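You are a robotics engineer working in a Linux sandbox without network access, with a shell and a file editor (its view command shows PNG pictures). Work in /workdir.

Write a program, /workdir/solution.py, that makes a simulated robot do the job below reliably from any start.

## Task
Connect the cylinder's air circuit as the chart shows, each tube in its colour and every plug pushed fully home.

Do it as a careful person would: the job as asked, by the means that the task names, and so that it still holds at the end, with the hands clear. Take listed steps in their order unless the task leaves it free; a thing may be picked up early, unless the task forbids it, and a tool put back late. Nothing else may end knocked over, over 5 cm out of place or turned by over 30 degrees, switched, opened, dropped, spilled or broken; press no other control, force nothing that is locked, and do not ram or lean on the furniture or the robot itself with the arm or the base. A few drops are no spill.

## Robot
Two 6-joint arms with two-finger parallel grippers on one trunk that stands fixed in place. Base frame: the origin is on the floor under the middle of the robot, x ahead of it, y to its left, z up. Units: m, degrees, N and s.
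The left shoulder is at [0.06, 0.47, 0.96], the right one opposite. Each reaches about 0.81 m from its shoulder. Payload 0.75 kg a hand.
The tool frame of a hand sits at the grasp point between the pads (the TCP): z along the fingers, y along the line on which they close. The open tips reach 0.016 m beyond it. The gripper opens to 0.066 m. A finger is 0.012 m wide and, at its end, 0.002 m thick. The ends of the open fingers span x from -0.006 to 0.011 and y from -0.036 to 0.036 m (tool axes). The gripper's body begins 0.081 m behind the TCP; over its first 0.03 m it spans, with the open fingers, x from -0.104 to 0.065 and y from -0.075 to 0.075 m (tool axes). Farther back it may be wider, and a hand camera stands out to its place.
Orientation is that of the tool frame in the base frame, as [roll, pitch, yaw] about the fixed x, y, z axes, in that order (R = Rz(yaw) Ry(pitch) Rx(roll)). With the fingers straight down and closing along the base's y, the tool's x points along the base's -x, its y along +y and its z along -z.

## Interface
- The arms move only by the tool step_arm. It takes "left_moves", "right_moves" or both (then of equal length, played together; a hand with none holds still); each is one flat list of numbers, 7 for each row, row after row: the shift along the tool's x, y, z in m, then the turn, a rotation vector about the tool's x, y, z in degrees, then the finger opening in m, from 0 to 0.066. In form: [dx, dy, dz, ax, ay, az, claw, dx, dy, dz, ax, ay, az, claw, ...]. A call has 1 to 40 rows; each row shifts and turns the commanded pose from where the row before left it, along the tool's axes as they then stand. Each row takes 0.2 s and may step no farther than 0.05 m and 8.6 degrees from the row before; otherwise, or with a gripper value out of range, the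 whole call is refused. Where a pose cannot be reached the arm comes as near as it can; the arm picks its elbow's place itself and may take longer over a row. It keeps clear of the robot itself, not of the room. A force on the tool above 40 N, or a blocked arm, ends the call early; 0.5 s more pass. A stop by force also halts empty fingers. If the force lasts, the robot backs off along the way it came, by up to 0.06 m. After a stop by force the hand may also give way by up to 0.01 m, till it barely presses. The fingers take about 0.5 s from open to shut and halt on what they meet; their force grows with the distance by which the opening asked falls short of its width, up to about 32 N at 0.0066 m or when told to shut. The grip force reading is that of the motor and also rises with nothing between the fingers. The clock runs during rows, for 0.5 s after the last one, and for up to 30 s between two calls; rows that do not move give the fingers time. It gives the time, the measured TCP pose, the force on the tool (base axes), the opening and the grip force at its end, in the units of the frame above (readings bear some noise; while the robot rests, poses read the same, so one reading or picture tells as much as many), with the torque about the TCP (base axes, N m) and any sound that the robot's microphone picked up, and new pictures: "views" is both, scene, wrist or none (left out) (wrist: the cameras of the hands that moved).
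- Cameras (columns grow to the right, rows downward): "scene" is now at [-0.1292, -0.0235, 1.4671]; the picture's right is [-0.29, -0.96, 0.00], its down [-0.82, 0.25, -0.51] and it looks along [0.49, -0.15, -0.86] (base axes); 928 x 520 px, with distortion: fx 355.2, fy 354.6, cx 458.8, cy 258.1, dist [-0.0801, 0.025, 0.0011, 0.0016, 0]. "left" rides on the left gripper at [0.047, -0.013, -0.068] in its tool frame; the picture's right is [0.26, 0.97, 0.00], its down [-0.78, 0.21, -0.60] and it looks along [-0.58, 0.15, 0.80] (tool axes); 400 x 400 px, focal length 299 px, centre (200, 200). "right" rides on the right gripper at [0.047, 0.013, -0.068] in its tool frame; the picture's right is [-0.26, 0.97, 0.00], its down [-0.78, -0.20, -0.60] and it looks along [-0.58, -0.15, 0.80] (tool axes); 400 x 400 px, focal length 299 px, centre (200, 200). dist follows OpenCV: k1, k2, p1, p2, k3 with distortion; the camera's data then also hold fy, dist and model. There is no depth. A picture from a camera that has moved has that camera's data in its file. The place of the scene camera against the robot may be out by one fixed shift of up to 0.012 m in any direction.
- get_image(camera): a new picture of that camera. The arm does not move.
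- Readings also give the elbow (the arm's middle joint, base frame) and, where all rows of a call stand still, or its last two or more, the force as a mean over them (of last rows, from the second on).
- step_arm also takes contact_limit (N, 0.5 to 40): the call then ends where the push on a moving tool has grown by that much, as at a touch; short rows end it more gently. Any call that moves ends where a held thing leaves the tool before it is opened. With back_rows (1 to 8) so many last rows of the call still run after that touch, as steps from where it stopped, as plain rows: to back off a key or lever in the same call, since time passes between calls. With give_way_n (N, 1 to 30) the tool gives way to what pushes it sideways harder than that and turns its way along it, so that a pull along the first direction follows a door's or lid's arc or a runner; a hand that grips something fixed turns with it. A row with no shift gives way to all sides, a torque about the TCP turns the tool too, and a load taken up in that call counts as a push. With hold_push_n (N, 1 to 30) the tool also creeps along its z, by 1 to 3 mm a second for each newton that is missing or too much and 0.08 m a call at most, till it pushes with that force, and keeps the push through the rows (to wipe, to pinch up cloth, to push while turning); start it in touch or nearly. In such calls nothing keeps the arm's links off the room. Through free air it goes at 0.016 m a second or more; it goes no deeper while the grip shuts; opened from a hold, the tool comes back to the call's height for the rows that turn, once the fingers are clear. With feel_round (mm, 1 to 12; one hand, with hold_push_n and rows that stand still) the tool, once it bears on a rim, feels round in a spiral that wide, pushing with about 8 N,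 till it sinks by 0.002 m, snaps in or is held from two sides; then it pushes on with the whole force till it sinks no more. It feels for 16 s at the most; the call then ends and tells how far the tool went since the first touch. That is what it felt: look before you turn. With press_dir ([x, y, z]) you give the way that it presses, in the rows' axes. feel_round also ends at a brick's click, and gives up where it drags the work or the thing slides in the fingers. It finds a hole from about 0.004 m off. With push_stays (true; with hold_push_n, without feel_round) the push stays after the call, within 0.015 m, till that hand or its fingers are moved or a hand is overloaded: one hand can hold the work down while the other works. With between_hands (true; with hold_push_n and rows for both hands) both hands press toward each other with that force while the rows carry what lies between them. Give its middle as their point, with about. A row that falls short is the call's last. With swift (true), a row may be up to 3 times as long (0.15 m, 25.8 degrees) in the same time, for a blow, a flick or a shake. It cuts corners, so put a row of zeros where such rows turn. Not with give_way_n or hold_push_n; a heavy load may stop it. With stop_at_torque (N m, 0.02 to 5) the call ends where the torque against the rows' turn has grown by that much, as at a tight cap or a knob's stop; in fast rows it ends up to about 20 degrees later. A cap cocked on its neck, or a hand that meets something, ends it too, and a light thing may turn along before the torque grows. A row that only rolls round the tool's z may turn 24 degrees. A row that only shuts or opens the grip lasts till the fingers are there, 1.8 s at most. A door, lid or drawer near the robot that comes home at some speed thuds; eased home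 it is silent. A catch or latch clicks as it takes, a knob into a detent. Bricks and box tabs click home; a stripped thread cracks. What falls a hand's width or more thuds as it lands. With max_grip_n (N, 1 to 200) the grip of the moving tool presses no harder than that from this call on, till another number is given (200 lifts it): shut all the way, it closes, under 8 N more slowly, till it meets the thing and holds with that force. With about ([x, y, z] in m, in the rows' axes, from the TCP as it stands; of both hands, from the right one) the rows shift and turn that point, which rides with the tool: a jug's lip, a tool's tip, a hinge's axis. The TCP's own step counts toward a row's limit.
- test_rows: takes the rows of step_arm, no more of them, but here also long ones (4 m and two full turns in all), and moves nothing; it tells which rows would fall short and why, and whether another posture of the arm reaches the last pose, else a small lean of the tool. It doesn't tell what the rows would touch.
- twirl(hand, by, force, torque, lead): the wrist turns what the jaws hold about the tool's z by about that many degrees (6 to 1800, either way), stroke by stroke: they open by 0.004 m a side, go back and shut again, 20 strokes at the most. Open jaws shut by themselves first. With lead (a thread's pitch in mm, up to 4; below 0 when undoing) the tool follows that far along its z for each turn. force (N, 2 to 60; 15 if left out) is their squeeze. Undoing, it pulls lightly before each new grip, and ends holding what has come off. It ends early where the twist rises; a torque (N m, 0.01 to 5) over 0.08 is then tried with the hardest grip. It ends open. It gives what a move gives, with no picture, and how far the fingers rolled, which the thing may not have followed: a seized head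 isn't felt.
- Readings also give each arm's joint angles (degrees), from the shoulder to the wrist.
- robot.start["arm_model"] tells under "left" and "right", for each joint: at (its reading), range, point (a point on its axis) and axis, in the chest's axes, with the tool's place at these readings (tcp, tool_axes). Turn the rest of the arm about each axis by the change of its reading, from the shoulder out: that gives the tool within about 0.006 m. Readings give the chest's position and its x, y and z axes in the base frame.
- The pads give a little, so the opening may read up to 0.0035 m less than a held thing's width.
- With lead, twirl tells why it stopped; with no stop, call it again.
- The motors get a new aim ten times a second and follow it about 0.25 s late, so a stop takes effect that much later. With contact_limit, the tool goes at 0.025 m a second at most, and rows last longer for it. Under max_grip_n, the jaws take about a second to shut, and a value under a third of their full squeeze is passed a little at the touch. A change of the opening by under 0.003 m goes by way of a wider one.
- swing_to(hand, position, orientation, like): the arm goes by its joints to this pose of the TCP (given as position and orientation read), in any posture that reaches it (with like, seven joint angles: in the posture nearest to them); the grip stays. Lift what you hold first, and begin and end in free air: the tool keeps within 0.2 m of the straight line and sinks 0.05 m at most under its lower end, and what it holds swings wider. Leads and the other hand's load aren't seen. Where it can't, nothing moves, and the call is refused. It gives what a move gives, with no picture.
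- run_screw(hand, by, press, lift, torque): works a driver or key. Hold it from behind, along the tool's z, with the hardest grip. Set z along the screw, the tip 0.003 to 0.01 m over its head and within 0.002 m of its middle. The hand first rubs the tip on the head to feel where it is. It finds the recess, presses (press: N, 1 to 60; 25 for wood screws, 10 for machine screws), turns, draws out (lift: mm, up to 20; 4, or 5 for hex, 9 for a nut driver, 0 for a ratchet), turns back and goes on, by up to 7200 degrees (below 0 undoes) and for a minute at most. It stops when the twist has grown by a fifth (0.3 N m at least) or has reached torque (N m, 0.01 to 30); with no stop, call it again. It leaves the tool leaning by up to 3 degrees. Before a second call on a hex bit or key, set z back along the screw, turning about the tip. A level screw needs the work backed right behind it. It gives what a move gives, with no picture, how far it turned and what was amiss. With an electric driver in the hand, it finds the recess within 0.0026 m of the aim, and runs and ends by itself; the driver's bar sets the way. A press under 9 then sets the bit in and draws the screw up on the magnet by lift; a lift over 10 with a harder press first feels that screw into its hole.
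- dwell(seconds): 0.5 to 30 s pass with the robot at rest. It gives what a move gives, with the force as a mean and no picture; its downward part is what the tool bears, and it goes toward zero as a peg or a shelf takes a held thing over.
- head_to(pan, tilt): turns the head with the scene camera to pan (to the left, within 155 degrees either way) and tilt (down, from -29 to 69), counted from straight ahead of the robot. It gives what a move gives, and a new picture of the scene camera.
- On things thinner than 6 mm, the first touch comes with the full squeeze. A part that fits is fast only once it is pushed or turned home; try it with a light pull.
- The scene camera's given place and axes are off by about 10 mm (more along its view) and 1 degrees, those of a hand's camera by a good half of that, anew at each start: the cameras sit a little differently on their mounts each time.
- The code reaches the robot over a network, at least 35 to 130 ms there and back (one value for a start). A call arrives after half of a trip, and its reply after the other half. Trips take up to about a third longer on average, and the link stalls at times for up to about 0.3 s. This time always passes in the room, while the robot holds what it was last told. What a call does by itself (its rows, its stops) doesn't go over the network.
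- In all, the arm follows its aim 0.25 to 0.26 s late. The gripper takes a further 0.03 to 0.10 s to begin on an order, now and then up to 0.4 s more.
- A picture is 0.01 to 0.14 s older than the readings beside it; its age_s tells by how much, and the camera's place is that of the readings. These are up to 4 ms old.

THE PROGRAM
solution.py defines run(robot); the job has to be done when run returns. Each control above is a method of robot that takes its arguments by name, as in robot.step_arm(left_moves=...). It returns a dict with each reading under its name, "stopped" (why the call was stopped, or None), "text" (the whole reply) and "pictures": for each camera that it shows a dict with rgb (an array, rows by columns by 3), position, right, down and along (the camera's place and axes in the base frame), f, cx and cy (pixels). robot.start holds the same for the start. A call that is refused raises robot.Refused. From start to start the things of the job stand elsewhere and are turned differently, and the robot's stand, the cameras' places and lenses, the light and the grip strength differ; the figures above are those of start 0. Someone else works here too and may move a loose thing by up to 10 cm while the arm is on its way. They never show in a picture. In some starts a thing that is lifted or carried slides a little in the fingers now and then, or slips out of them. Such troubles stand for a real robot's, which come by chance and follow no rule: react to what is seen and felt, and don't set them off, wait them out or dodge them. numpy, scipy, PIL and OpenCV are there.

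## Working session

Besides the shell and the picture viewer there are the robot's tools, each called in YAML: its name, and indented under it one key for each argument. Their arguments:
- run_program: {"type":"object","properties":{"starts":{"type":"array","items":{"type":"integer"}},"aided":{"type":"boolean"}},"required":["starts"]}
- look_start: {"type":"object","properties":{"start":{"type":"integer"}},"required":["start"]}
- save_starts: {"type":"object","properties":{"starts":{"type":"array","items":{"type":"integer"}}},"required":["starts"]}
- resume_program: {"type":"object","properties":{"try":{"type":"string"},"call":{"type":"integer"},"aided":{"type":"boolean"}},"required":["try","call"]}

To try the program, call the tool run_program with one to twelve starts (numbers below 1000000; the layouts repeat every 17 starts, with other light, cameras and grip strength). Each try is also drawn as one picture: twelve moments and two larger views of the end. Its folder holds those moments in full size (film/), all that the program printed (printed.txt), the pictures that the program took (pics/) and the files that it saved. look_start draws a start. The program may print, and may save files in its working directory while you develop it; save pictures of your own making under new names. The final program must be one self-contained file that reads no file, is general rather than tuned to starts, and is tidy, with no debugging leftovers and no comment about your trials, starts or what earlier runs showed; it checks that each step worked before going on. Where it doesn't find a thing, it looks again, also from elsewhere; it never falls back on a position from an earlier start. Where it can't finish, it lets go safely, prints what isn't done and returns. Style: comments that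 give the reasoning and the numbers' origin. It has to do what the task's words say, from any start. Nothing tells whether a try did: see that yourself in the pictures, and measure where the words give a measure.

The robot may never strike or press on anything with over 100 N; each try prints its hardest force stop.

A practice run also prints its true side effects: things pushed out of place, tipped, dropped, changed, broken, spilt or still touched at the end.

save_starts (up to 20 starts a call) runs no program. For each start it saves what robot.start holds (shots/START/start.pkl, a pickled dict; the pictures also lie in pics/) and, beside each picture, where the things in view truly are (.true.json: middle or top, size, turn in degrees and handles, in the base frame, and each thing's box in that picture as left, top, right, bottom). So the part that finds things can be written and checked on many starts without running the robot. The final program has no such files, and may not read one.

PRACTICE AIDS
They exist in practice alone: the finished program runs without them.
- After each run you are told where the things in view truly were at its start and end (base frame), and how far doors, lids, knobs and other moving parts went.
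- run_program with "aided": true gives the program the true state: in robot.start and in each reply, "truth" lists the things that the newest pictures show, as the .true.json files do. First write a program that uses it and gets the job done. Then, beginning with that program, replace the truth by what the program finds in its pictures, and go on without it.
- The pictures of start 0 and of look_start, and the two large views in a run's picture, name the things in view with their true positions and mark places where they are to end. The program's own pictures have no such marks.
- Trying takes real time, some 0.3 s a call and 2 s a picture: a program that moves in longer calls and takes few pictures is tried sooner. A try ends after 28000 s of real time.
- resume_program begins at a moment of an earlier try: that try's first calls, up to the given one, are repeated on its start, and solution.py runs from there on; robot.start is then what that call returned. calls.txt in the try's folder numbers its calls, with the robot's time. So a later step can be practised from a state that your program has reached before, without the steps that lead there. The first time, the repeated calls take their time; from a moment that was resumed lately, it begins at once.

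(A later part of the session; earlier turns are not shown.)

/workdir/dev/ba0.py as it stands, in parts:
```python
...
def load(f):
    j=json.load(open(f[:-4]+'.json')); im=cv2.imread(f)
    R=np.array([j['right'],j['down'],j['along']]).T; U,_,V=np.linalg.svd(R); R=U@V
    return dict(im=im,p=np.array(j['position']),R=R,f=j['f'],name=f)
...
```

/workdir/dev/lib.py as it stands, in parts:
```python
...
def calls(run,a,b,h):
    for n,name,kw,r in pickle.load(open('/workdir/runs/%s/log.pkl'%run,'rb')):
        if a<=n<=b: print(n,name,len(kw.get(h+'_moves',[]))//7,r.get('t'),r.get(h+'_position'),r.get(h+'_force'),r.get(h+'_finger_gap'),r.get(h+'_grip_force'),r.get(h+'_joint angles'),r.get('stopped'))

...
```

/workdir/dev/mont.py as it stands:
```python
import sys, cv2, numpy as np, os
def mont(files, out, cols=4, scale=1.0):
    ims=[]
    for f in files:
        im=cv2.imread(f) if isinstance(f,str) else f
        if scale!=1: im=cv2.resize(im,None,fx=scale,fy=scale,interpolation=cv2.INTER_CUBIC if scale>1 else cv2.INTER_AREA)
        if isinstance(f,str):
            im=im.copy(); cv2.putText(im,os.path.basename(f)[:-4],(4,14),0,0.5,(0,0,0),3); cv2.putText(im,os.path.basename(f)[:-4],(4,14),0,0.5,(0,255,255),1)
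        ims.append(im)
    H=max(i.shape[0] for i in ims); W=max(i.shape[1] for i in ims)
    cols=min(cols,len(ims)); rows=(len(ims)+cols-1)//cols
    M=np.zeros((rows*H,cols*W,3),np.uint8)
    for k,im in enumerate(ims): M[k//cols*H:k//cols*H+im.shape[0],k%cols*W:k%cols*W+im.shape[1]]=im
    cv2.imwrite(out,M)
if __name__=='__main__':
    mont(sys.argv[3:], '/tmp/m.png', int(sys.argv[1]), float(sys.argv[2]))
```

```bash
cd /workdir/dev; python3 -c "
from lib import *
calls('022_start0',142,154,'left')
calls('022_start0',70,75,'right')
"; grep -n "out of reach" ../runs/022_start0/dbg.txt | cut -c1-330; grep -h "out of reach" ../runs/022_start{3,13,16}/dbg.txt | cut -c1-330
```

```text
142 step_arm 2 271.6 [0.6429, 0.2549, 0.7752] [8.0, -1.1, -1.9] 0.0116 31.9 [9.5, 60.5, 0.0, 54.2, 43.6, 57.2, 89.7] None
143 get_image 0 None None None None None None None
144 step_arm 30 279.0 [0.3095, 0.3247, 1.131] [-0.1, -0.5, 0.1] 0.0116 31.9 [29.7, -45.9, 0.0, 129.6, 1.2, 40.9, -3.7] None
145 dwell 0 281.6 [0.3094, 0.3247, 1.1301] [-0.1, -0.2, 1.0] 0.0116 32.0 [29.7, -45.9, 0.0, 129.7, 1.2, 40.9, -3.7] None
146 step_arm 23 286.9 [0.5136, 0.1165, 0.95] [-2.7, 2.6, -0.2] 0.0116 32.0 [37.7, 19.7, 0.0, 100.1, 3.3, 8.1, -5.9] None
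147 step_arm 32 294.0 [0.4772, 0.3219, 0.8738] [-3.5, 0.8, 0.8] 0.0116 32.4 [5.5, 31.3, 0.0, 88.3, 33.7, 76.3, 57.6] None
148 step_arm 6 295.8 [0.439, 0.2269, 0.776] [0.9, -0.4, 1.6] 0.0116 31.9 [18.2, 39.7, 0.0, 95.4, 42.0, 57.6, 55.4] None
149 step_arm 1 296.6 [0.4362, 0.2284, 0.7593] [0.3, 0.0, 1.4] 0.0116 31.8 [18.2, 41.6, 0.0, 95.8, 42.7, 56.0, 54.1] None
150 step_arm 1 297.5 [0.4357, 0.2286, 0.7584] [1.8, 0.8, 1.2] 0.0265 0.1 [18.1, 41.6, 0.0, 96.0, 43.0, 55.9, 53.4] None
151 step_arm 3 298.7 [0.4426, 0.2459, 0.8346] [-0.8, 0.3, -2.4] 0.0265 0.1 [15.6, 32.1, 0.0, 95.8, 38.9, 64.3, 59.8] None
152 step_arm 24 304.2 [0.2964, 0.4997, 1.1016] [0.4, 0.3, -1.6] 0.0265 0.2 [-12.9, -27.8, 0.0, 109.2, 6.8, 90.6, -42.4] None
153 swing_to 0 305.1 [0.2976, 0.4999, 1.1022] [-2.2, -0.5, -1.7] 0.0265 0.1 [-12.7, -27.5, 0.0, 108.8, 6.7, 90.7, -42.2] None
154 step_arm 1 306.1 [0.2978, 0.4991, 1.1024] [-2.5, -0.2, -3.3] 0.0659 0.1 [-12.6, -27.4, 0.0, 108.8, 6.7, 90.8, -42.1] None
70 step_arm 15 142.8 [0.6182, -0.1308, 0.8326] [1.8, -0.3, -2.0] 0.0111 32.2 [31.0, 45.2, 0.0, 86.5, -4.7, -12.5, 1.2] None
71 step_arm 15 146.4 [0.6229, -0.1273, 0.8556] [0.5, 0.8, -3.1] 0.0111 31.7 [30.9, 43.4, 0.0, 86.2, -5.9, -12.9, 2.6] None
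72 step_arm 1 147.3 [0.6245, -0.1328, 0.8613] [4.3, 2.3, -3.0] 0.0113 32.6 [30.6, 42.4, 0.0, 86.3, -5.0, -11.2, 1.7] None
73 step_arm 9 148.8 [0.6127, -0.1332, 0.8575] [0.0, -1.0, -3.1] 0.0113 32.0 [31.2, 40.8, 0.0, 85.4, -18.7, -1.4, 16.2] None
74 step_arm 7 150.8 [0.59, -0.1182, 0.8906] [-5.5, -3.8, -0.8] 0.0113 32.2 [34.3, 37.4, 0.0, 76.6, -5.8, 24.5, 5.1] None
75 get_image 0 None None None None None None None
30: 73    right hand out of reach, approached as far as the arm can: row 4 (row 4: the arm can't take that pose from this posture; short by 0.006 m and 3.0 degrees)
157    right hand out of reach, approached as far as the arm can: row 1 (row 1: the arm can't take that pose from this posture; short by 0.002 m and 6.0 degrees)
245    right hand out of reach, approached as far as the arm can: row 8 (row 8: the arm can't take that pose from this posture; short by 0.018 m and 3.0 degrees)
123    left hand out of reach, approached as far as the arm can: row 9 (row 9: the arm can't take that pose from this posture; short by 0.004 m and 1.0 degrees)
124    left hand out of reach, approached as far as the arm can: row 2 (row 2: the arm can't take that pose from this posture; short by 0.017 m and 2.0 degrees)
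```

```bash
cd /workdir/dev; python3 - <<'E'
import pickle,glob,numpy as np
for d in sorted(glob.glob('/workdir/runs/02[02]_start*')):
  L=pickle.load(open(d+'/log.pkl','rb'))
  for i,(n,name,kw,r) in enumerate(L):
    if 'out of reach' in r['text']:
        h='left' if 'left_moves' in kw else 'right'
        print(d[-8:],n,len(kw[h+'_moves'])//7,r['stopped'],[l for l in r['text'].split('\n') if 'reach' in l][0][60:],'\n  ',[x[3].get(h+'_joint angles') for x in L[i-1:i+2]])
E
```

```text
0_start0 169 5 None w 5 (row 5: the arm can't take that pose from this posture; short by 0.0 m and 0.0 degrees) 
   [None, [41.3, 57.3, 0.0, 63.3, 7.2, -2.9, -10.2], [41.2, 57.6, 0.0, 63.3, 2.9, -3.9, -6.0]]
2_start0 73 9 None ow 4 (row 4: the arm can't take that pose from this posture; short by 0.006 m and 3.0 degrees) 
   [[30.6, 42.4, 0.0, 86.3, -5.0, -11.2, 1.7], [31.2, 40.8, 0.0, 85.4, -18.7, -1.4, 16.2], [34.3, 37.4, 0.0, 76.6, -5.8, 24.5, 5.1]]
_start13 157 5 None ow 1 (row 1: the arm can't take that pose from this posture; short by 0.002 m and 6.0 degrees) 
   [None, [35.7, 22.9, 0.0, 113.6, -77.1, 4.2, 78.9], [39.9, 22.3, 0.0, 120.7, 25.1, -18.1, -21.0]]
_start13 245 25 None ow 8 (row 8: the arm can't take that pose from this posture; short by 0.018 m and 3.0 degrees) 
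   [[37.5, 20.9, 0.0, 123.2, -13.5, -23.1, 3.5], [35.5, -9.8, 0.0, 129.7, 2.1, -1.4, -17.1], [-14.7, -30.8, 0.0, 109.6, 8.2, 91.0, -43.9]]
_start16 123 26 None w 9 (row 9: the arm can't take that pose from this posture; short by 0.004 m and 1.0 degrees) 
   [[57.0, 29.1, 0.0, 115.6, 1.5, -35.2, -5.3], [49.3, -10.6, 0.0, 129.5, 11.1, -1.7, -23.1], [48.7, -13.2, 0.0, 129.9, 13.5, 0.1, -26.2]]
_start16 124 18 None w 2 (row 2: the arm can't take that pose from this posture; short by 0.017 m and 2.0 degrees) 
   [[49.3, -10.6, 0.0, 129.5, 11.1, -1.7, -23.1], [48.7, -13.2, 0.0, 129.9, 13.5, 0.1, -26.2], [-14.9, -28.2, 0.0, 108.9, 8.5, 90.7, -44.5]]
```

```bash
cd /workdir/dev; python3 - <<'E'
import pickle,glob,re,numpy as np
from scipy.spatial.transform import Rotation as Ro
def pose(r,h): return np.array(r[h+'_position']),Ro.from_euler('xyz',r[h+'_orientation'],degrees=True).as_matrix()
def play(p,rows):
    p,a=p
    for x in np.reshape(rows,(-1,7)): p,a=p+a@x[:3],a@Ro.from_rotvec(x[3:6],degrees=True).as_matrix()
    return p,a
for d in sorted(glob.glob('/workdir/runs/022_start*')):
  L=[x for x in pickle.load(open(d+'/log.pkl','rb')) if x[1]!='get_image']
  for i,(n,name,kw,r) in enumerate(L):
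    if 'out of reach' in r['text']:
        h='left' if 'left_moves' in kw else 'right'; k=int(re.search(r'can: row (\d+)',r['text'])[1]); rows=kw[h+'_moves']
        nx=L[i+1]; p0=pose(L[i-1][3],h); end=pose(nx[3],h)
        print(d[-8:],n,k,len(rows)//7,'dt %.1f'%(r['t']-L[i-1][3]['t']))
        if n==73: print(r['text'][-900:])
        for t,c in (('measured',pose(r,h)),('row k',play(p0,rows[:7*k])),('last',play(p0,rows))):
            e=play(c,nx[2][h+'_moves']); print('   ',t,((e[0]-end[0])*1000).round(0),np.degrees(Ro.from_matrix(e[1]@end[1].T).magnitude()).round(1))
E
```

```text
2_start0 73 4 9 dt 1.5
15]
left_orientation: [179.7, 10.0, 149.8]
left_force: [-0.3, -0.7, 0.0]
left_moment: [-0.03, 0.0, 0.01]
left_finger_gap: 0.0656
left_grip_force: 0.1
left_joint angles: [-12.4, -26.5, 0.0, 108.2, 6.5, 90.7, -42.1]
left_elbow: [-0.0189, 0.453, 1.255]
right_position: [0.6127, -0.1332, 0.8575]
right_orientation: [-176.9, 55.2, -144.5]
right_force: [0.0, -1.0, -3.1]
right_moment: [0.07, -0.13, -0.01]
right_finger_gap: 0.0113
right_grip_force: 32.0
right_joint angles: [31.2, 40.8, 0.0, 85.4, -18.7, -1.4, 16.2]
right_elbow: [0.2659, -0.345, 1.1481]
right hand out of reach, approached as far as the arm can: row 4 (row 4: the arm can't take that pose from this posture; short by 0.006 m and 3.0 degrees)
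right joints allow a turn about the tool's z of: [210.0, -270.0]
chest position: [-0.0, 0.0001, 0.9599]
chest axes: [[1.0, 0.0, 0.0], [0.0, 1.0, 0.0], [0.0, 0.0, 1.0]]
head pan, tilt: [-0.1, 48.1]
    measured [ -3.  -1. -27.] 2.0
    row k [ -6.   5. -19.] 4.8
    last [-30.   8. -50.] 20.9
_start13 157 1 5 dt 1.7
    measured [3. 2. 2.] 1.0
    row k [-2. -4. -2.] 6.4
    last [ -7. -19. -13.] 37.6
_start13 245 8 25 dt 2.4
    measured [ 8.  3. -3.] 1.4
    row k [-1. -7. 15.] 4.6
    last [ -32. -168.  255.] 56.7
_start16 123 9 26 dt 2.5
    measured [-47. 357.  64.] 60.0
    row k [-51. 358.  69.] 60.9
    last [-104.  581.  356.] 121.4
_start16 124 2 18 dt 1.2
    measured [ 4. -3. -0.] 1.4
    row k [-1. 10. 14.] 3.0
    last [-59. 234. 271.] 61.1
```

```bash
cd /workdir/dev; wc -l parts/*.py; cat parts/10_geometry.py parts/20_arm.py
```

```text
   46 parts/10_geometry.py
  225 parts/20_arm.py
  115 parts/30_bench.py
  130 parts/35_plan.py
  356 parts/40_vision.py
  332 parts/50_hand.py
  196 parts/60_job.py
 1400 total
from collections import namedtuple

import cv2
import numpy as np
from scipy.optimize import least_squares
from scipy.spatial.transform import Rotation

UP = np.array([0.0, 0.0, 1.0])


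def unit(v):
    return v / np.linalg.norm(v, axis=-1, keepdims=True)


def rot_y(degrees):
    c, s = np.cos(np.radians(degrees)), np.sin(np.radians(degrees))
    return np.array([[c, 0, s], [0, 1, 0], [-s, 0, c]])


def rot_z(degrees):
    c, s = np.cos(np.radians(degrees)), np.sin(np.radians(degrees))
    return np.array([[c, -s, 0], [s, c, 0], [0, 0, 1]])


def rot_about(vector):
    """Rotation matrix of a rotation vector in radians."""
    return cv2.Rodrigues(np.asarray(vector, float))[0]


def bearing(v):
    return np.degrees(np.arctan2(v[1], v[0]))


def heading(degrees):
    return rot_z(degrees)[:, 0]


def angle_between(a, b):
    return np.degrees(np.arccos(np.clip(unit(a) @ unit(b), -1, 1)))


def leaning(azimuth, lean):
    """Tool axes with the fingers leaning from straight down toward an azimuth, camera underneath."""
    return rot_z(azimuth) @ rot_y(180 - lean)


# Link lengths and joint ranges from robot.start["arm_model"]; its third joint is fixed and left out.
UPPER_ARM, ELBOW_CRANK, FOREARM, HAND = 0.3059, 11.31, 0.300, 0.1997
SHOULDER = {"left": np.array([0.06, 0.47, 0.96]), "right": np.array([0.06, -0.47, 0.96])}
MIRROR = {"left": np.array([-1, 1, 1, -1, 1, -1]), "right": np.ones(6)}
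JOINT_LOW = np.array([-170, -98, 24, -168, -100, -170])
JOINT_HIGH = np.array([170, 67, 168, 168, 121, 170])
# How far the joints yield to a load, N m per radian: measured as torque against the lag of the readings.
STIFFNESS = np.array([290, 230, 200, 40, 140, 40.0])


def forward(hand, joints):
    """TCP, tool axes, elbow and wrist at these joint angles."""
    q = joints * MIRROR[hand]
    axes = rot_z(q[0])
    elbow = SHOULDER[hand] + (axes @ rot_y(q[1] + ELBOW_CRANK))[:, 2] * UPPER_ARM
    axes = axes @ rot_y(q[1] + q[2])
    wrist = elbow + axes[:, 2] * FOREARM
    axes = axes @ rot_z(q[3]) @ rot_y(q[4]) @ rot_z(q[5])
    return wrist + axes[:, 2] * HAND, axes, elbow, wrist


def inverse(hand, place, axes, near=None):
    """Joint angles for a pose, of the two wrist postures the one nearer to `near`; None if out of reach."""
    reach = place - axes[:, 2] * HAND - SHOULDER[hand]
    d = np.linalg.norm(reach)
    if not 0.05 < d < UPPER_ARM + FOREARM:
        return None
    bend = np.degrees(np.arccos((d * d - UPPER_ARM**2 - FOREARM**2) / (2 * UPPER_ARM * FOREARM)))
    rise = np.degrees(np.arccos(reach[2] / d) - np.arccos((d * d + UPPER_ARM**2 - FOREARM**2) / (2 * d * UPPER_ARM)))
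    m = (rot_z(bearing(reach)) @ rot_y(rise + bend)).T @ axes
    roll, pitch = bearing(m[:, 2]), np.degrees(np.arccos(np.clip(m[2, 2], -1, 1)))
    spin = bearing(((rot_z(roll) @ rot_y(pitch)).T @ m)[:, 0])
    found = []
    for wrist in ((roll, pitch, spin), (roll + 180, -pitch, spin + 180)):
        q = np.array([bearing(reach), rise - ELBOW_CRANK, bend + ELBOW_CRANK, *wrist]) * MIRROR[hand]
        q[3:] = (q[3:] + 180) % 360 - 180
        if np.all((JOINT_LOW <= q) & (q <= JOINT_HIGH)):
            found.append(q)
    near = np.zeros(6) if near is None else near
    return min(found, key=lambda q: np.abs(q - near)[3:].sum() + abs(q[3]), default=None)


def jacobian(hand, joints):
    """Shift of the TCP (rows 0-2) and turn of the tool (rows 3-5) for each radian of each joint."""
    place, axes = forward(hand, joints)[:2]
    columns = []
    for step in np.eye(6) * 0.01:
        p, a = forward(hand, joints + step)[:2]
        columns.append(np.r_[p - place, cv2.Rodrigues(a @ axes.T)[0].ravel()] / np.radians(0.01))
    return np.array(columns).T


def with_wrist_fixed(hand, joints, place):
    """These joint angles with the first three changed so that the TCP is at `place`."""
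    q = joints.copy()
    for _ in range(12):
        miss = place - forward(hand, q)[0]
        if np.linalg.norm(miss) < 1e-5:
            break
        q[:3] += np.clip(np.degrees(np.linalg.lstsq(jacobian(hand, q)[:3, :3], miss, rcond=0.02)[0]), -8, 8)
        q = np.clip(q, JOINT_LOW, JOINT_HIGH)
    return q


class Arm:
    """One arm, moved by its joints so that their friction and give can be allowed for.

    A joint only starts to turn once its aim leads it by the friction's dead band. So each aim
    is the wanted angle, plus that lead toward the side the joint is to turn to, plus a bias
    (sag and the like) that is learned from where each free move came to rest.
    """

    def __init__(self, robot, hand):
        self.robot, self.hand = robot, hand
        self.bias, self.side = np.zeros(6), np.zeros(6)
        # A plug snaps as it latches, and pops if it is torn out again.
        self.snapped = self.popped = False
        self.wanted = np.delete(robot.start[hand + "_joint angles"], 2).astype(float)
        self.read(robot.start)
        self.opening = self.gap
        self.command, self.aim = (self.place, self.axes), self.joints

    def read(self, reply):
        h = self.hand
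        self.reply = reply
        self.snapped |= "snap" in str(reply.get("heard"))
        self.popped |= "pop" in str(reply.get("heard"))
        self.place = np.array(reply[h + "_position"])
        self.axes = Rotation.from_euler("xyz", reply[h + "_orientation"], degrees=True).as_matrix()
        self.gap = reply[h + "_finger_gap"]
        self.force, self.moment = np.array(reply[h + "_force"]), np.array(reply[h + "_moment"])
        q = np.delete(reply[h + "_joint angles"], 2).astype(float)
        # With the wrist nearly straight its two roll joints trade angles freely; that is no error.
        if np.abs(q - self.wanted)[[3, 5]].max() < 15:
            q[[3, 5]] = self.wanted[[3, 5]]
        # The joint readings are rounded to 0.1 degrees, 1 mm at the hand; the TCP's reading is finer.
        self.joints = with_wrist_fixed(h, q, self.place)

    def dead_band(self, joints):
        """Lead at which each joint starts to turn, in degrees; the shoulder's grows with its load."""
        lever = np.linalg.norm((forward(self.hand, joints)[3] - SHOULDER[self.hand])[:2])
        return np.array([0.1, 2.1 * lever, 0.25, 0.0, 0.15, 0.0])

    def send(self, aims, **options):
        """Plays joint aims as rows of step_arm; False if the robot stopped early.

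        The robot rounds rows to 0.1 mm and 0.01 degrees. They are rounded here first, so that
        the commanded pose, from which each row starts, stays known.
        """
        rows = []
        place, axes = self.command
        for aim in aims:
            goal, goal_axes = forward(self.hand, aim)[:2]
            turn = np.degrees(np.linalg.norm(cv2.Rodrigues(axes.T @ goal_axes)[0]))
            for left in range(int(1 + max(np.linalg.norm(goal - place) / 0.049, turn / 8.5)), 0, -1):
                shift = np.round((goal - place) @ axes / left, 4)
                turn = np.round(np.degrees(cv2.Rodrigues(axes.T @ goal_axes)[0].ravel()) / left, 2)
                rows.append([*shift, *turn, self.opening])
                place, axes = place + axes @ shift, axes @ rot_about(np.radians(turn))
        self.command, self.aim = (place, axes), aims[-1]
        for first in range(0, len(rows), 40):
            moves = {self.hand + "_moves": [float(x) for row in rows[first:first + 40] for x in row]}
            self.read(self.robot.step_arm(**moves, **options))
            if self.reply["stopped"] or "out of reach" in self.reply["text"]:
                self.rest()
                return False
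        return True

    def wait(self, seconds):
        self.read(self.robot.dwell(seconds=seconds))

    def rest(self):
        """After a move that the robot ended by itself, its command is where the hand is."""
        self.wanted = np.delete(self.reply[self.hand + "_joint angles"], 2).astype(float)
        self.command, self.aim = (self.place, self.axes), self.joints

    def swing(self, joints):
        """Goes to these joint angles by an absolute command, which also clears what error the rows have summed up."""
        place, axes = forward(self.hand, joints + self.bias)[:2]
        orientation = Rotation.from_matrix(axes).as_euler("xyz", degrees=True)
        try:
            reply = self.robot.swing_to(hand=self.hand, position=place.tolist(), orientation=orientation.tolist(),
                                        like=np.insert(joints, 2, 0).tolist())
        except self.robot.Refused:
            return
        self.wanted = joints
        self.read(reply)
        self.command, self.aim = (place, axes), joints + self.bias
        if reply["stopped"]:
            self.rest()

    def follow(self, path, push=None, **options):
        """Moves through joint angles. With `push` (N, base axes) the hand ends pressing so on what it meets."""
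        aims, anchor = [], self.joints.copy()
        for q in path:
            turning = np.abs(q - anchor) > [0.03, 0.12, 0.06, 0.1, 0.1, 0.1]
            self.side[turning] = np.sign(q - anchor)[turning]
            anchor[turning] = q[turning]
            aims.append(q + self.bias + self.side * self.dead_band(q))
        if push is not None:
            aims[-1] = aims[-1] + np.degrees(jacobian(self.hand, path[-1])[:3].T @ push / STIFFNESS)
        self.wanted = path[-1]
        done = self.send(aims, **options)
        if done and push is None:
            self.bias = np.clip(self.bias + (self.wanted - self.joints) * [1, 1, 1, 0, 0.5, 0], -3, 3)
        return done

    def bear(self, upward, lever, sway=0.0):
        """Shifts the aim so that the hand, touching at `lever` from the TCP, is pushed up with this force beyond friction.

        The arm is far stiffer along its reach than up and down, so an aim that merely lies lower would
        also push sideways. Friction still leaves some 8 N of side force unknown; a sideways push
        of `sway` N that goes round twice passes through the point where there is none.
        """
        j = jacobian(self.hand, self.joints)

        def lead(force, moment):
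            return np.degrees(j.T @ np.r_[force, moment] / STIFFNESS)

        turning = np.linalg.solve(j[:3, :3], -UP) * np.sign(upward)
        friction = np.r_[np.tanh(2 * turning), 0, 0, 0] * self.dead_band(self.joints)
        centre = self.aim + friction + lead(self.force - UP * upward, self.moment - np.cross(lever, UP * upward))
        reach = rot_z(bearing(self.place - SHOULDER[self.hand]))
        circle = [reach @ (heading(60 * i) * [1, 0.6, 0]) * sway * min(1, i / 2, (14 - i) / 3) for i in range(15 if sway else 1)]
        return self.send([centre + lead(force, np.cross(lever, force)) for force in circle])

    def path_to(self, place, goal, start=None, step=0.025):
        """Joint path on which the TCP goes straight to `place` while the wrist joints turn evenly to those of `goal`."""
        q = self.joints if start is None else start
        begin, wrist = forward(self.hand, q)[0], q[3:].copy()
        n = int(1 + max(np.linalg.norm(place - begin) / step, np.linalg.norm(goal[3:] - wrist) / 6))
        path = []
        for i in range(1, n + 1):
            q = with_wrist_fixed(self.hand, np.r_[q[:3], wrist + (goal[3:] - wrist) * i / n], begin + (place - begin) * i / n)
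            path.append(q)
        return path

    def travel(self, place, axes, step=0.025, **options):
        goal = inverse(self.hand, place, axes, self.joints)
        return goal is not None and self.follow(self.path_to(place, goal, step=step), **options)

    def nearby(self, place, turn=(0, 0, 0)):
        """Joint angles for a place close by, with the tool turned a little from how it was last wanted.

        The solution is damped and cares little for yaw, as the wrist is often nearly straight, where it cannot yaw.
        """
        q, weights = self.wanted.copy(), np.array([1, 1, 1, 0.1, 0.1, 0.02])
        axes = rot_about(turn) @ forward(self.hand, q)[1]
        for _ in range(3):
            j = jacobian(self.hand, q) * weights[:, None]
            p, a = forward(self.hand, q)[:2]
            miss = np.r_[place - p, cv2.Rodrigues(axes @ a.T)[0].ravel()] * weights
            q += np.degrees(np.linalg.solve(j.T @ j + 0.02**2 * np.eye(6), j.T @ miss))
        return with_wrist_fixed(self.hand, np.clip(q, JOINT_LOW, JOINT_HIGH), place)

    def settle(self, place, across=0.0007, height=0.0015, tries=5):
        """Small moves until the TCP reads within these distances of `place`."""
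        for _ in range(tries):
            miss = place - self.place
            if np.hypot(*miss[:2]) < across and abs(miss[2]) < height:
                break
            # Reversing the shoulder for a small error of height would spoil more than it mends.
            self.follow([self.nearby(place - UP * miss[2] * (abs(miss[2]) < height))])
```

```bash
cd /workdir/dev; cat parts/30_bench.py parts/35_plan.py
```

```text
# The circuit on the chart: tube colour and its two ports. M is the main valve, P the push-button
# valve, A and B the distributor, C and R the cylinder's ends.
CIRCUIT = [("red", "R", "M2"), ("red", "C", "M4"), ("yellow", "M14", "P2"), ("blue", "P1", "A"), ("blue", "M1", "B")]
PORT_COLOUR = {name: colour for colour, *ports in CIRCUIT for name in ports}

# The board is one fixed assembly, square to the bench. Its measures are in mm from the top of port
# M14, taken from the hand cameras' pictures: ports as (x, y), parts as (x0, x1, y0, y1, top).
TABLE, PORT_TOP = 0.740, 0.791
PORTS = {name: np.array([x, y, 0]) / 1000 for name, (x, y) in {
    "M14": (0, 0), "M1": (-26, -64), "M4": (26, -42), "M2": (26, -88), "C": (140, 69), "R": (140, -51),
    "P2": (50, 102), "P1": (50, 144), "B": (-35, 114), "A": (-35, 164)}.items()}
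PARTS = {name: np.array(box) / 1000 for name, box in {
    "plate": (-100, 173, -135, 220, -35), "valve": (-56, 42, -109, 17, -13), "silencers": (-78, -56, -92, -35, -18),
    "button valve": (17, 66, 77, 205, -13), "button": (34, 66, 170, 202, 10), "distributor": (-63, -17, 88, 185, -13),
    "hose": (-92, -63, 170, 186, -15), "cylinder": (112, 150, -110, 88, -13)}.items()}

# The chart is 0.42 m wide and leans back by 30 degrees.
CHART_HALF_WIDTH, CHART_LEAN = 0.21, 0.57
# The robot's own deck, with the margin that test_rows keeps from it.
DECK_FRONT, DECK_TOP = 0.178, 0.86

# A plug is a coloured sleeve, a hex nut and a stem. Its middle is where sleeve and nut meet.
SLEEVE, PLUG_RADIUS, TIP, STEM = 0.018, 0.0063, 0.020, 0.012
# A tube lets its free plug lie this far from the port of the other; held up, that plug hangs below and ahead of the hand.
TETHER, HANGS_BELOW, HANGS_AHEAD = 0.31, 0.33, 0.06
# The two corners of a finger's end in the tool frame, the one on the camera's side first.
FINGERTIP = np.array([[0.0072, 0, 0.016], [-0.0022, 0, 0.016]])


def hand_points(hand, opening):
    """Points on the outside of a hand, in its tool frame; the first eight are the fingertips' corners."""
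    def box(xs, ys, zs):
        return [(x, y, z) for x in xs for y in ys for z in zs]

    points = []
    for share in (0, 0.15, 0.3, 0.5, 0.75, 1):
        x, y = FINGERTIP[:, 0] + np.array([0.024, -0.027]) * share, opening / 2 + 0.002 + 0.028 * share
        points += box(x, (-y, -opening / 2, opening / 2, y), [FINGERTIP[0, 2] - 0.074 * share])
    camera = -0.013 if hand == "left" else 0.013
    points += box((0.04, 0.065), camera + np.array([-0.012, 0, 0.012]), (-0.068, -0.09))
    points += box((-0.02, 0.02), np.linspace(-0.075, 0.075, 11), (-0.081, -0.108))
    points += box((-0.12, -0.1, -0.08, -0.05), (-0.02, -0.007, 0.007, 0.02), (-0.107, -0.13, -0.15))
    points += box((-0.035, 0.035), (-0.035, 0, 0.035), (-0.13, -0.16, -0.19, -0.22))
    return np.array(points)


class Bench:
    """Where the board is, which ports are plugged, and how high things stand on the bench."""

    def __init__(self, origin, chart, chart_yaw, plugged=()):
        self.origin, self.chart, self.chart_yaw, self.plugged = origin, chart, chart_yaw, set(plugged)
        # Ports in which a plug may stand without being latched.
        self.doubtful = set()

    def port(self, name):
        return self.origin + PORTS[name]

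    def fixed_colour(self, colour):
        """Points on things of this colour that might be taken for a lying plug: seated plugs, blue collars, the supply hose."""
        seated = [self.port(name) + UP * h for name in self.plugged for h in (0.013, 0.021) if PORT_COLOUR[name] == colour]
        hose = [self.origin + [x, 0.178, z] for x, z in ((-0.066, -0.022), (-0.075, -0.022), (-0.084, -0.024), (-0.087, -0.032))]
        return seated + ([self.port(name) - UP * 0.003 for name in PORTS] + hose) * (colour == "blue")

    def height(self, points, margin=0.0):
        """Top of what stands under each point or within `margin` of it."""
        ports = [(x - 0.008, x + 0.008, y - 0.008, y + 0.008, 0.035 * (name in self.plugged)) for name, (x, y, _) in PORTS.items()]
        x0, x1, y0, y1, top = np.array([*PARTS.values(), *ports]).T
        x, y = np.moveaxis(points[..., None, :2] - self.origin[:2], -1, 0)
        margin = np.asarray(margin)[..., None]
        over = (x0 - margin < x) & (x < x1 + margin) & (y0 - margin < y) & (y < y1 + margin)
        behind, along, _ = np.moveaxis((points - self.chart) @ rot_z(self.chart_yaw), -1, 0)
        chart = TABLE + (behind + margin[..., 0] + 0.01) / CHART_LEAN * (np.abs(along) < CHART_HALF_WIDTH + margin[..., 0] + 0.01)
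        deck = DECK_TOP * (points[..., 0] < DECK_FRONT + margin[..., 0])
        return np.maximum.reduce([np.where(over, PORT_TOP + top, TABLE).max(-1), chart, deck])

    def clearance(self, hand, place, axes, opening):
        """Least height of the hand over the bench, the fingertips apart. Far from them its place is less sure."""
        local = hand_points(hand, opening)[8:]
        points = place + local @ axes.T
        return (points[:, 2] - self.height(points, 0.003 + 0.08 * np.linalg.norm(local, axis=1))).min()


def within_reach(hand, place, axes, near=None):
    """Joint angles for a pose if the arm has room there for the small moves that follow, else None."""
    q = inverse(hand, place, axes, near)
    margin = np.array([5, 3, 6, 8, 5, 8])
    return q if q is not None and np.all((JOINT_LOW + margin <= q) & (q <= JOINT_HIGH - margin)) else None


def seat(slant, flipped=False):
    """Middle and direction, in the tool frame, of a plug that is well gripped with the fingers at `slant` to it.

    The fingertips reach past the axis by nearly the plug's radius, and stay behind the nut:
    gripped by the nut, which is wider than the sleeve, a plug pivots at a light touch.
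    """
    s, c = np.sin(np.radians(slant)), np.cos(np.radians(slant))
    tip, below = np.array([[s, 0, c], [-c, 0, s]]) * [-1 if flipped else 1, 1, 1]
    return tip * ((FINGERTIP @ tip).max() + 0.003) + below * ((FINGERTIP @ below).max() - 0.0057), tip


def grasp_pose(middle, tip, slant, roll=0, flipped=False):
    """TCP and tool axes to grip a plug with the fingers at `slant` to its direction, rolled about it."""
    above = rot_about(tip * np.radians(roll)) @ unit(UP - tip * tip[2])
    s, c = np.sin(np.radians(slant)), np.cos(np.radians(slant))
    z, x = c * tip - s * above, (s * tip + c * above) * (-1 if flipped else 1)
    axes = np.c_[x, np.cross(z, x), z]
    return middle - axes @ seat(slant, flipped)[0], axes


def plugging_pose(port, azimuth, slant):
    """TCP and tool axes with a plug home in a port."""
    axes = leaning(azimuth, slant)
    return port + UP * (TIP - STEM) - axes @ seat(slant)[0], axes


Plug = namedtuple("Plug", "middle tip")
Grasp = namedtuple("Grasp", "cost hand slant swing roll flipped")

# The fingers' slant to a plug, in degrees, the best first. At the port it is also their lean from upright.
# Below 50 the gripper's motor meets the table at the grasp; above 66 the camera no longer sees the port.
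PLUGGING_SLANTS = (55, 52, 58, 61, 64, 66)
GRASP_OPENING = 0.026


def lie_alike(a, b):
    """Whether two sightings are of one plug that has not moved, within the scene camera's scatter."""
    return np.linalg.norm(a.middle - b.middle) < 0.012 and angle_between(a.tip, b.tip) < 30


def approach(bench, hand, name, slant):
    """Azimuth from which this hand has room to push a plug into a port at this slant, or None."""
    port = bench.port(name)
    straight = bearing(port - SHOULDER[hand])
    for azimuth in straight + np.array([0, -6, 6, -12, 12, -18, 18]):
        place, axes = plugging_pose(port, azimuth, slant)
        if all(within_reach(hand, place + UP * h, axes) is not None for h in (0, 0.06)) and bench.clearance(hand, place, axes, GRASP_OPENING) > 0.006:
            return azimuth
    return None


def can_grasp(bench, hand, plug, slant, roll, flipped):
    place, axes = grasp_pose(*plug, slant, roll, flipped)
    if any(within_reach(hand, place + UP * h, axes) is None for h in (0, 0.07)):
        return False
    fingertips = place + hand_points(hand, GRASP_OPENING)[:8] @ axes.T
    return (fingertips[:, 2] - bench.height(fingertips, 0.002)).min() > -0.004 and bench.clearance(hand, place, axes, GRASP_OPENING) > 0.006


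def best_grasp(bench, plug, ways, rolls=(0, -8, 8)):
    """The most forgiving grasp that is in reach and clear, or None. `ways` lists (cost, hand, slant, flipped).

    `swing` is how far the hand is turned off the plug's direction; the closing pads bring the plug into line.
    """
    choices = [Grasp(cost + (swing / 12) ** 2 + abs(roll) / 5, hand, slant, swing, roll, flipped)
               for cost, hand, slant, flipped in ways for swing in (0, -10, 10, -20, 20, -28, 28) for roll in rolls]
    return next((g for g in sorted(choices)
                 if can_grasp(bench, g.hand, Plug(plug.middle, rot_z(g.swing) @ plug.tip), g.slant, g.roll, g.flipped)), None)


def plugging_ways(bench, name):
    """The ways to hold a plug in which it can go straight on into this port."""
    return [(abs(slant - 55) / 5, hand, slant, False) for hand in SHOULDER for slant in PLUGGING_SLANTS
            if approach(bench, hand, name, slant) is not None]


# Ways to hold a plug that is only handed over, and ways to hold one that is only laid somewhere better.
LIFTING_WAYS = [(abs(slant - 65) / 15, hand, slant, False) for hand in SHOULDER for slant in (65, 55, 75, 90)]
CARRYING_WAYS = [(abs(slant - 90) / 15, hand, slant, flipped) for hand in SHOULDER
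                 for slant, flipped in ((90, False), (75, False), (105, False), (60, False), (90, True), (75, True), (105, True))]


def ways_of(hand, ways):
    return [way for way in ways if way[1] == hand]


def hanging_pose(hand, point):
    """TCP and azimuth from which a tube's free plug hangs at this point."""
    azimuth = bearing(point - SHOULDER[hand])
    return point - heading(azimuth) * HANGS_AHEAD + UP * HANGS_BELOW, azimuth


def landing(site):
    """Where to set a free plug down so that it is dragged to a site; dragging is what turns it to point away from its port."""
    return site.middle + site.tip * 0.05


def over_landing(site):
    """Where the free plug hangs before it comes down aslant, so that it topples with its tip away from the port."""
    return landing(site) + site.tip * 0.035 + UP * 0.045


def can_hang(hand, site):
    place, azimuth = hanging_pose(hand, over_landing(site))
    return all(within_reach(hand, place + UP * h, leaning(azimuth, 55)) is not None for h in (-0.03, 0.02))


def is_open_table(bench, point):
    """Whether a point is well clear of the board, the chart, and the bench's edges, 0.23 m in front of port M14 and 0.5 m to either side."""
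    x, y, _ = point - bench.origin
    return x > -0.16 and abs(y - 0.04) < 0.47 and bench.height(point, 0.03) <= TABLE


def grasp_cost(bench, plug, ways):
    grasp = best_grasp(bench, plug, ways, (0,))
    return grasp.cost if grasp else 12


def tail_sites(bench, anchor, ways, distance):
    """Where, at this distance from port `anchor` and pointing away from it, a plug is well grasped in one of these ways.

    Gives (cost, plug), the best first. A tail only lands near where it is aimed, so each site counts by its surroundings.
    """
    plugs = [Plug(bench.port(anchor) * [1, 1, 0] + heading(a) * distance + UP * (TABLE + PLUG_RADIUS), heading(a)) for a in range(0, 360, 10)]
    usable = [is_open_table(bench, plug.middle) and is_open_table(bench, landing(plug)) for plug in plugs]
    costs = np.array([np.mean([grasp_cost(bench, Plug(plug.middle, rot_z(turn) @ plug.tip), ways) for turn in (-25, 0, 25)]) if good else 12
                      for plug, good in zip(plugs, usable)])
    around = (np.roll(costs, 1) + 2 * costs + np.roll(costs, -1)) / 4
    return [(around[i], plugs[i]) for i in np.argsort(around) if costs[i] < 12]


def rest_sites(bench, ways):
    """Like tail_sites, for a tube with both ends free: beside the board and pointing at it."""
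    plugs = [Plug(np.r_[bench.origin[:2] + [x, 0.04 + 0.25 * side], TABLE + PLUG_RADIUS], heading(turn - 90 * side))
             for side in (-1, 1) for x in (-0.05, 0, 0.05) for turn in (-25, 0, 25)]
    return sorted(((cost, plug) for plug in plugs if (cost := grasp_cost(bench, plug, ways)) < 12), key=lambda site: site[0])


Route = namedtuple("Route", "cost hand port ways site")


def routes(bench, ports):
    """By which hand and into which of its ports a tube's next plug can go, and where its other plug is then to lie."""
    free, found = [name for name in ports if name not in bench.plugged], []
    for name in free:
        ways, sites = plugging_ways(bench, name), [(0, None)]
        if len(free) == 2:
            after = Bench(bench.origin, bench.chart, bench.chart_yaw, bench.plugged | {name})
            sites = tail_sites(after, name, plugging_ways(after, free[free[0] == name]), TETHER)
        for hand in SHOULDER:
            best = next(((cost, site) for cost, site in sites if site is None or can_hang(hand, site)), None)
            if best and ways_of(hand, ways):
                found.append(Route(best[0], hand, name, ways_of(hand, ways), best[1]))
    return found
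```

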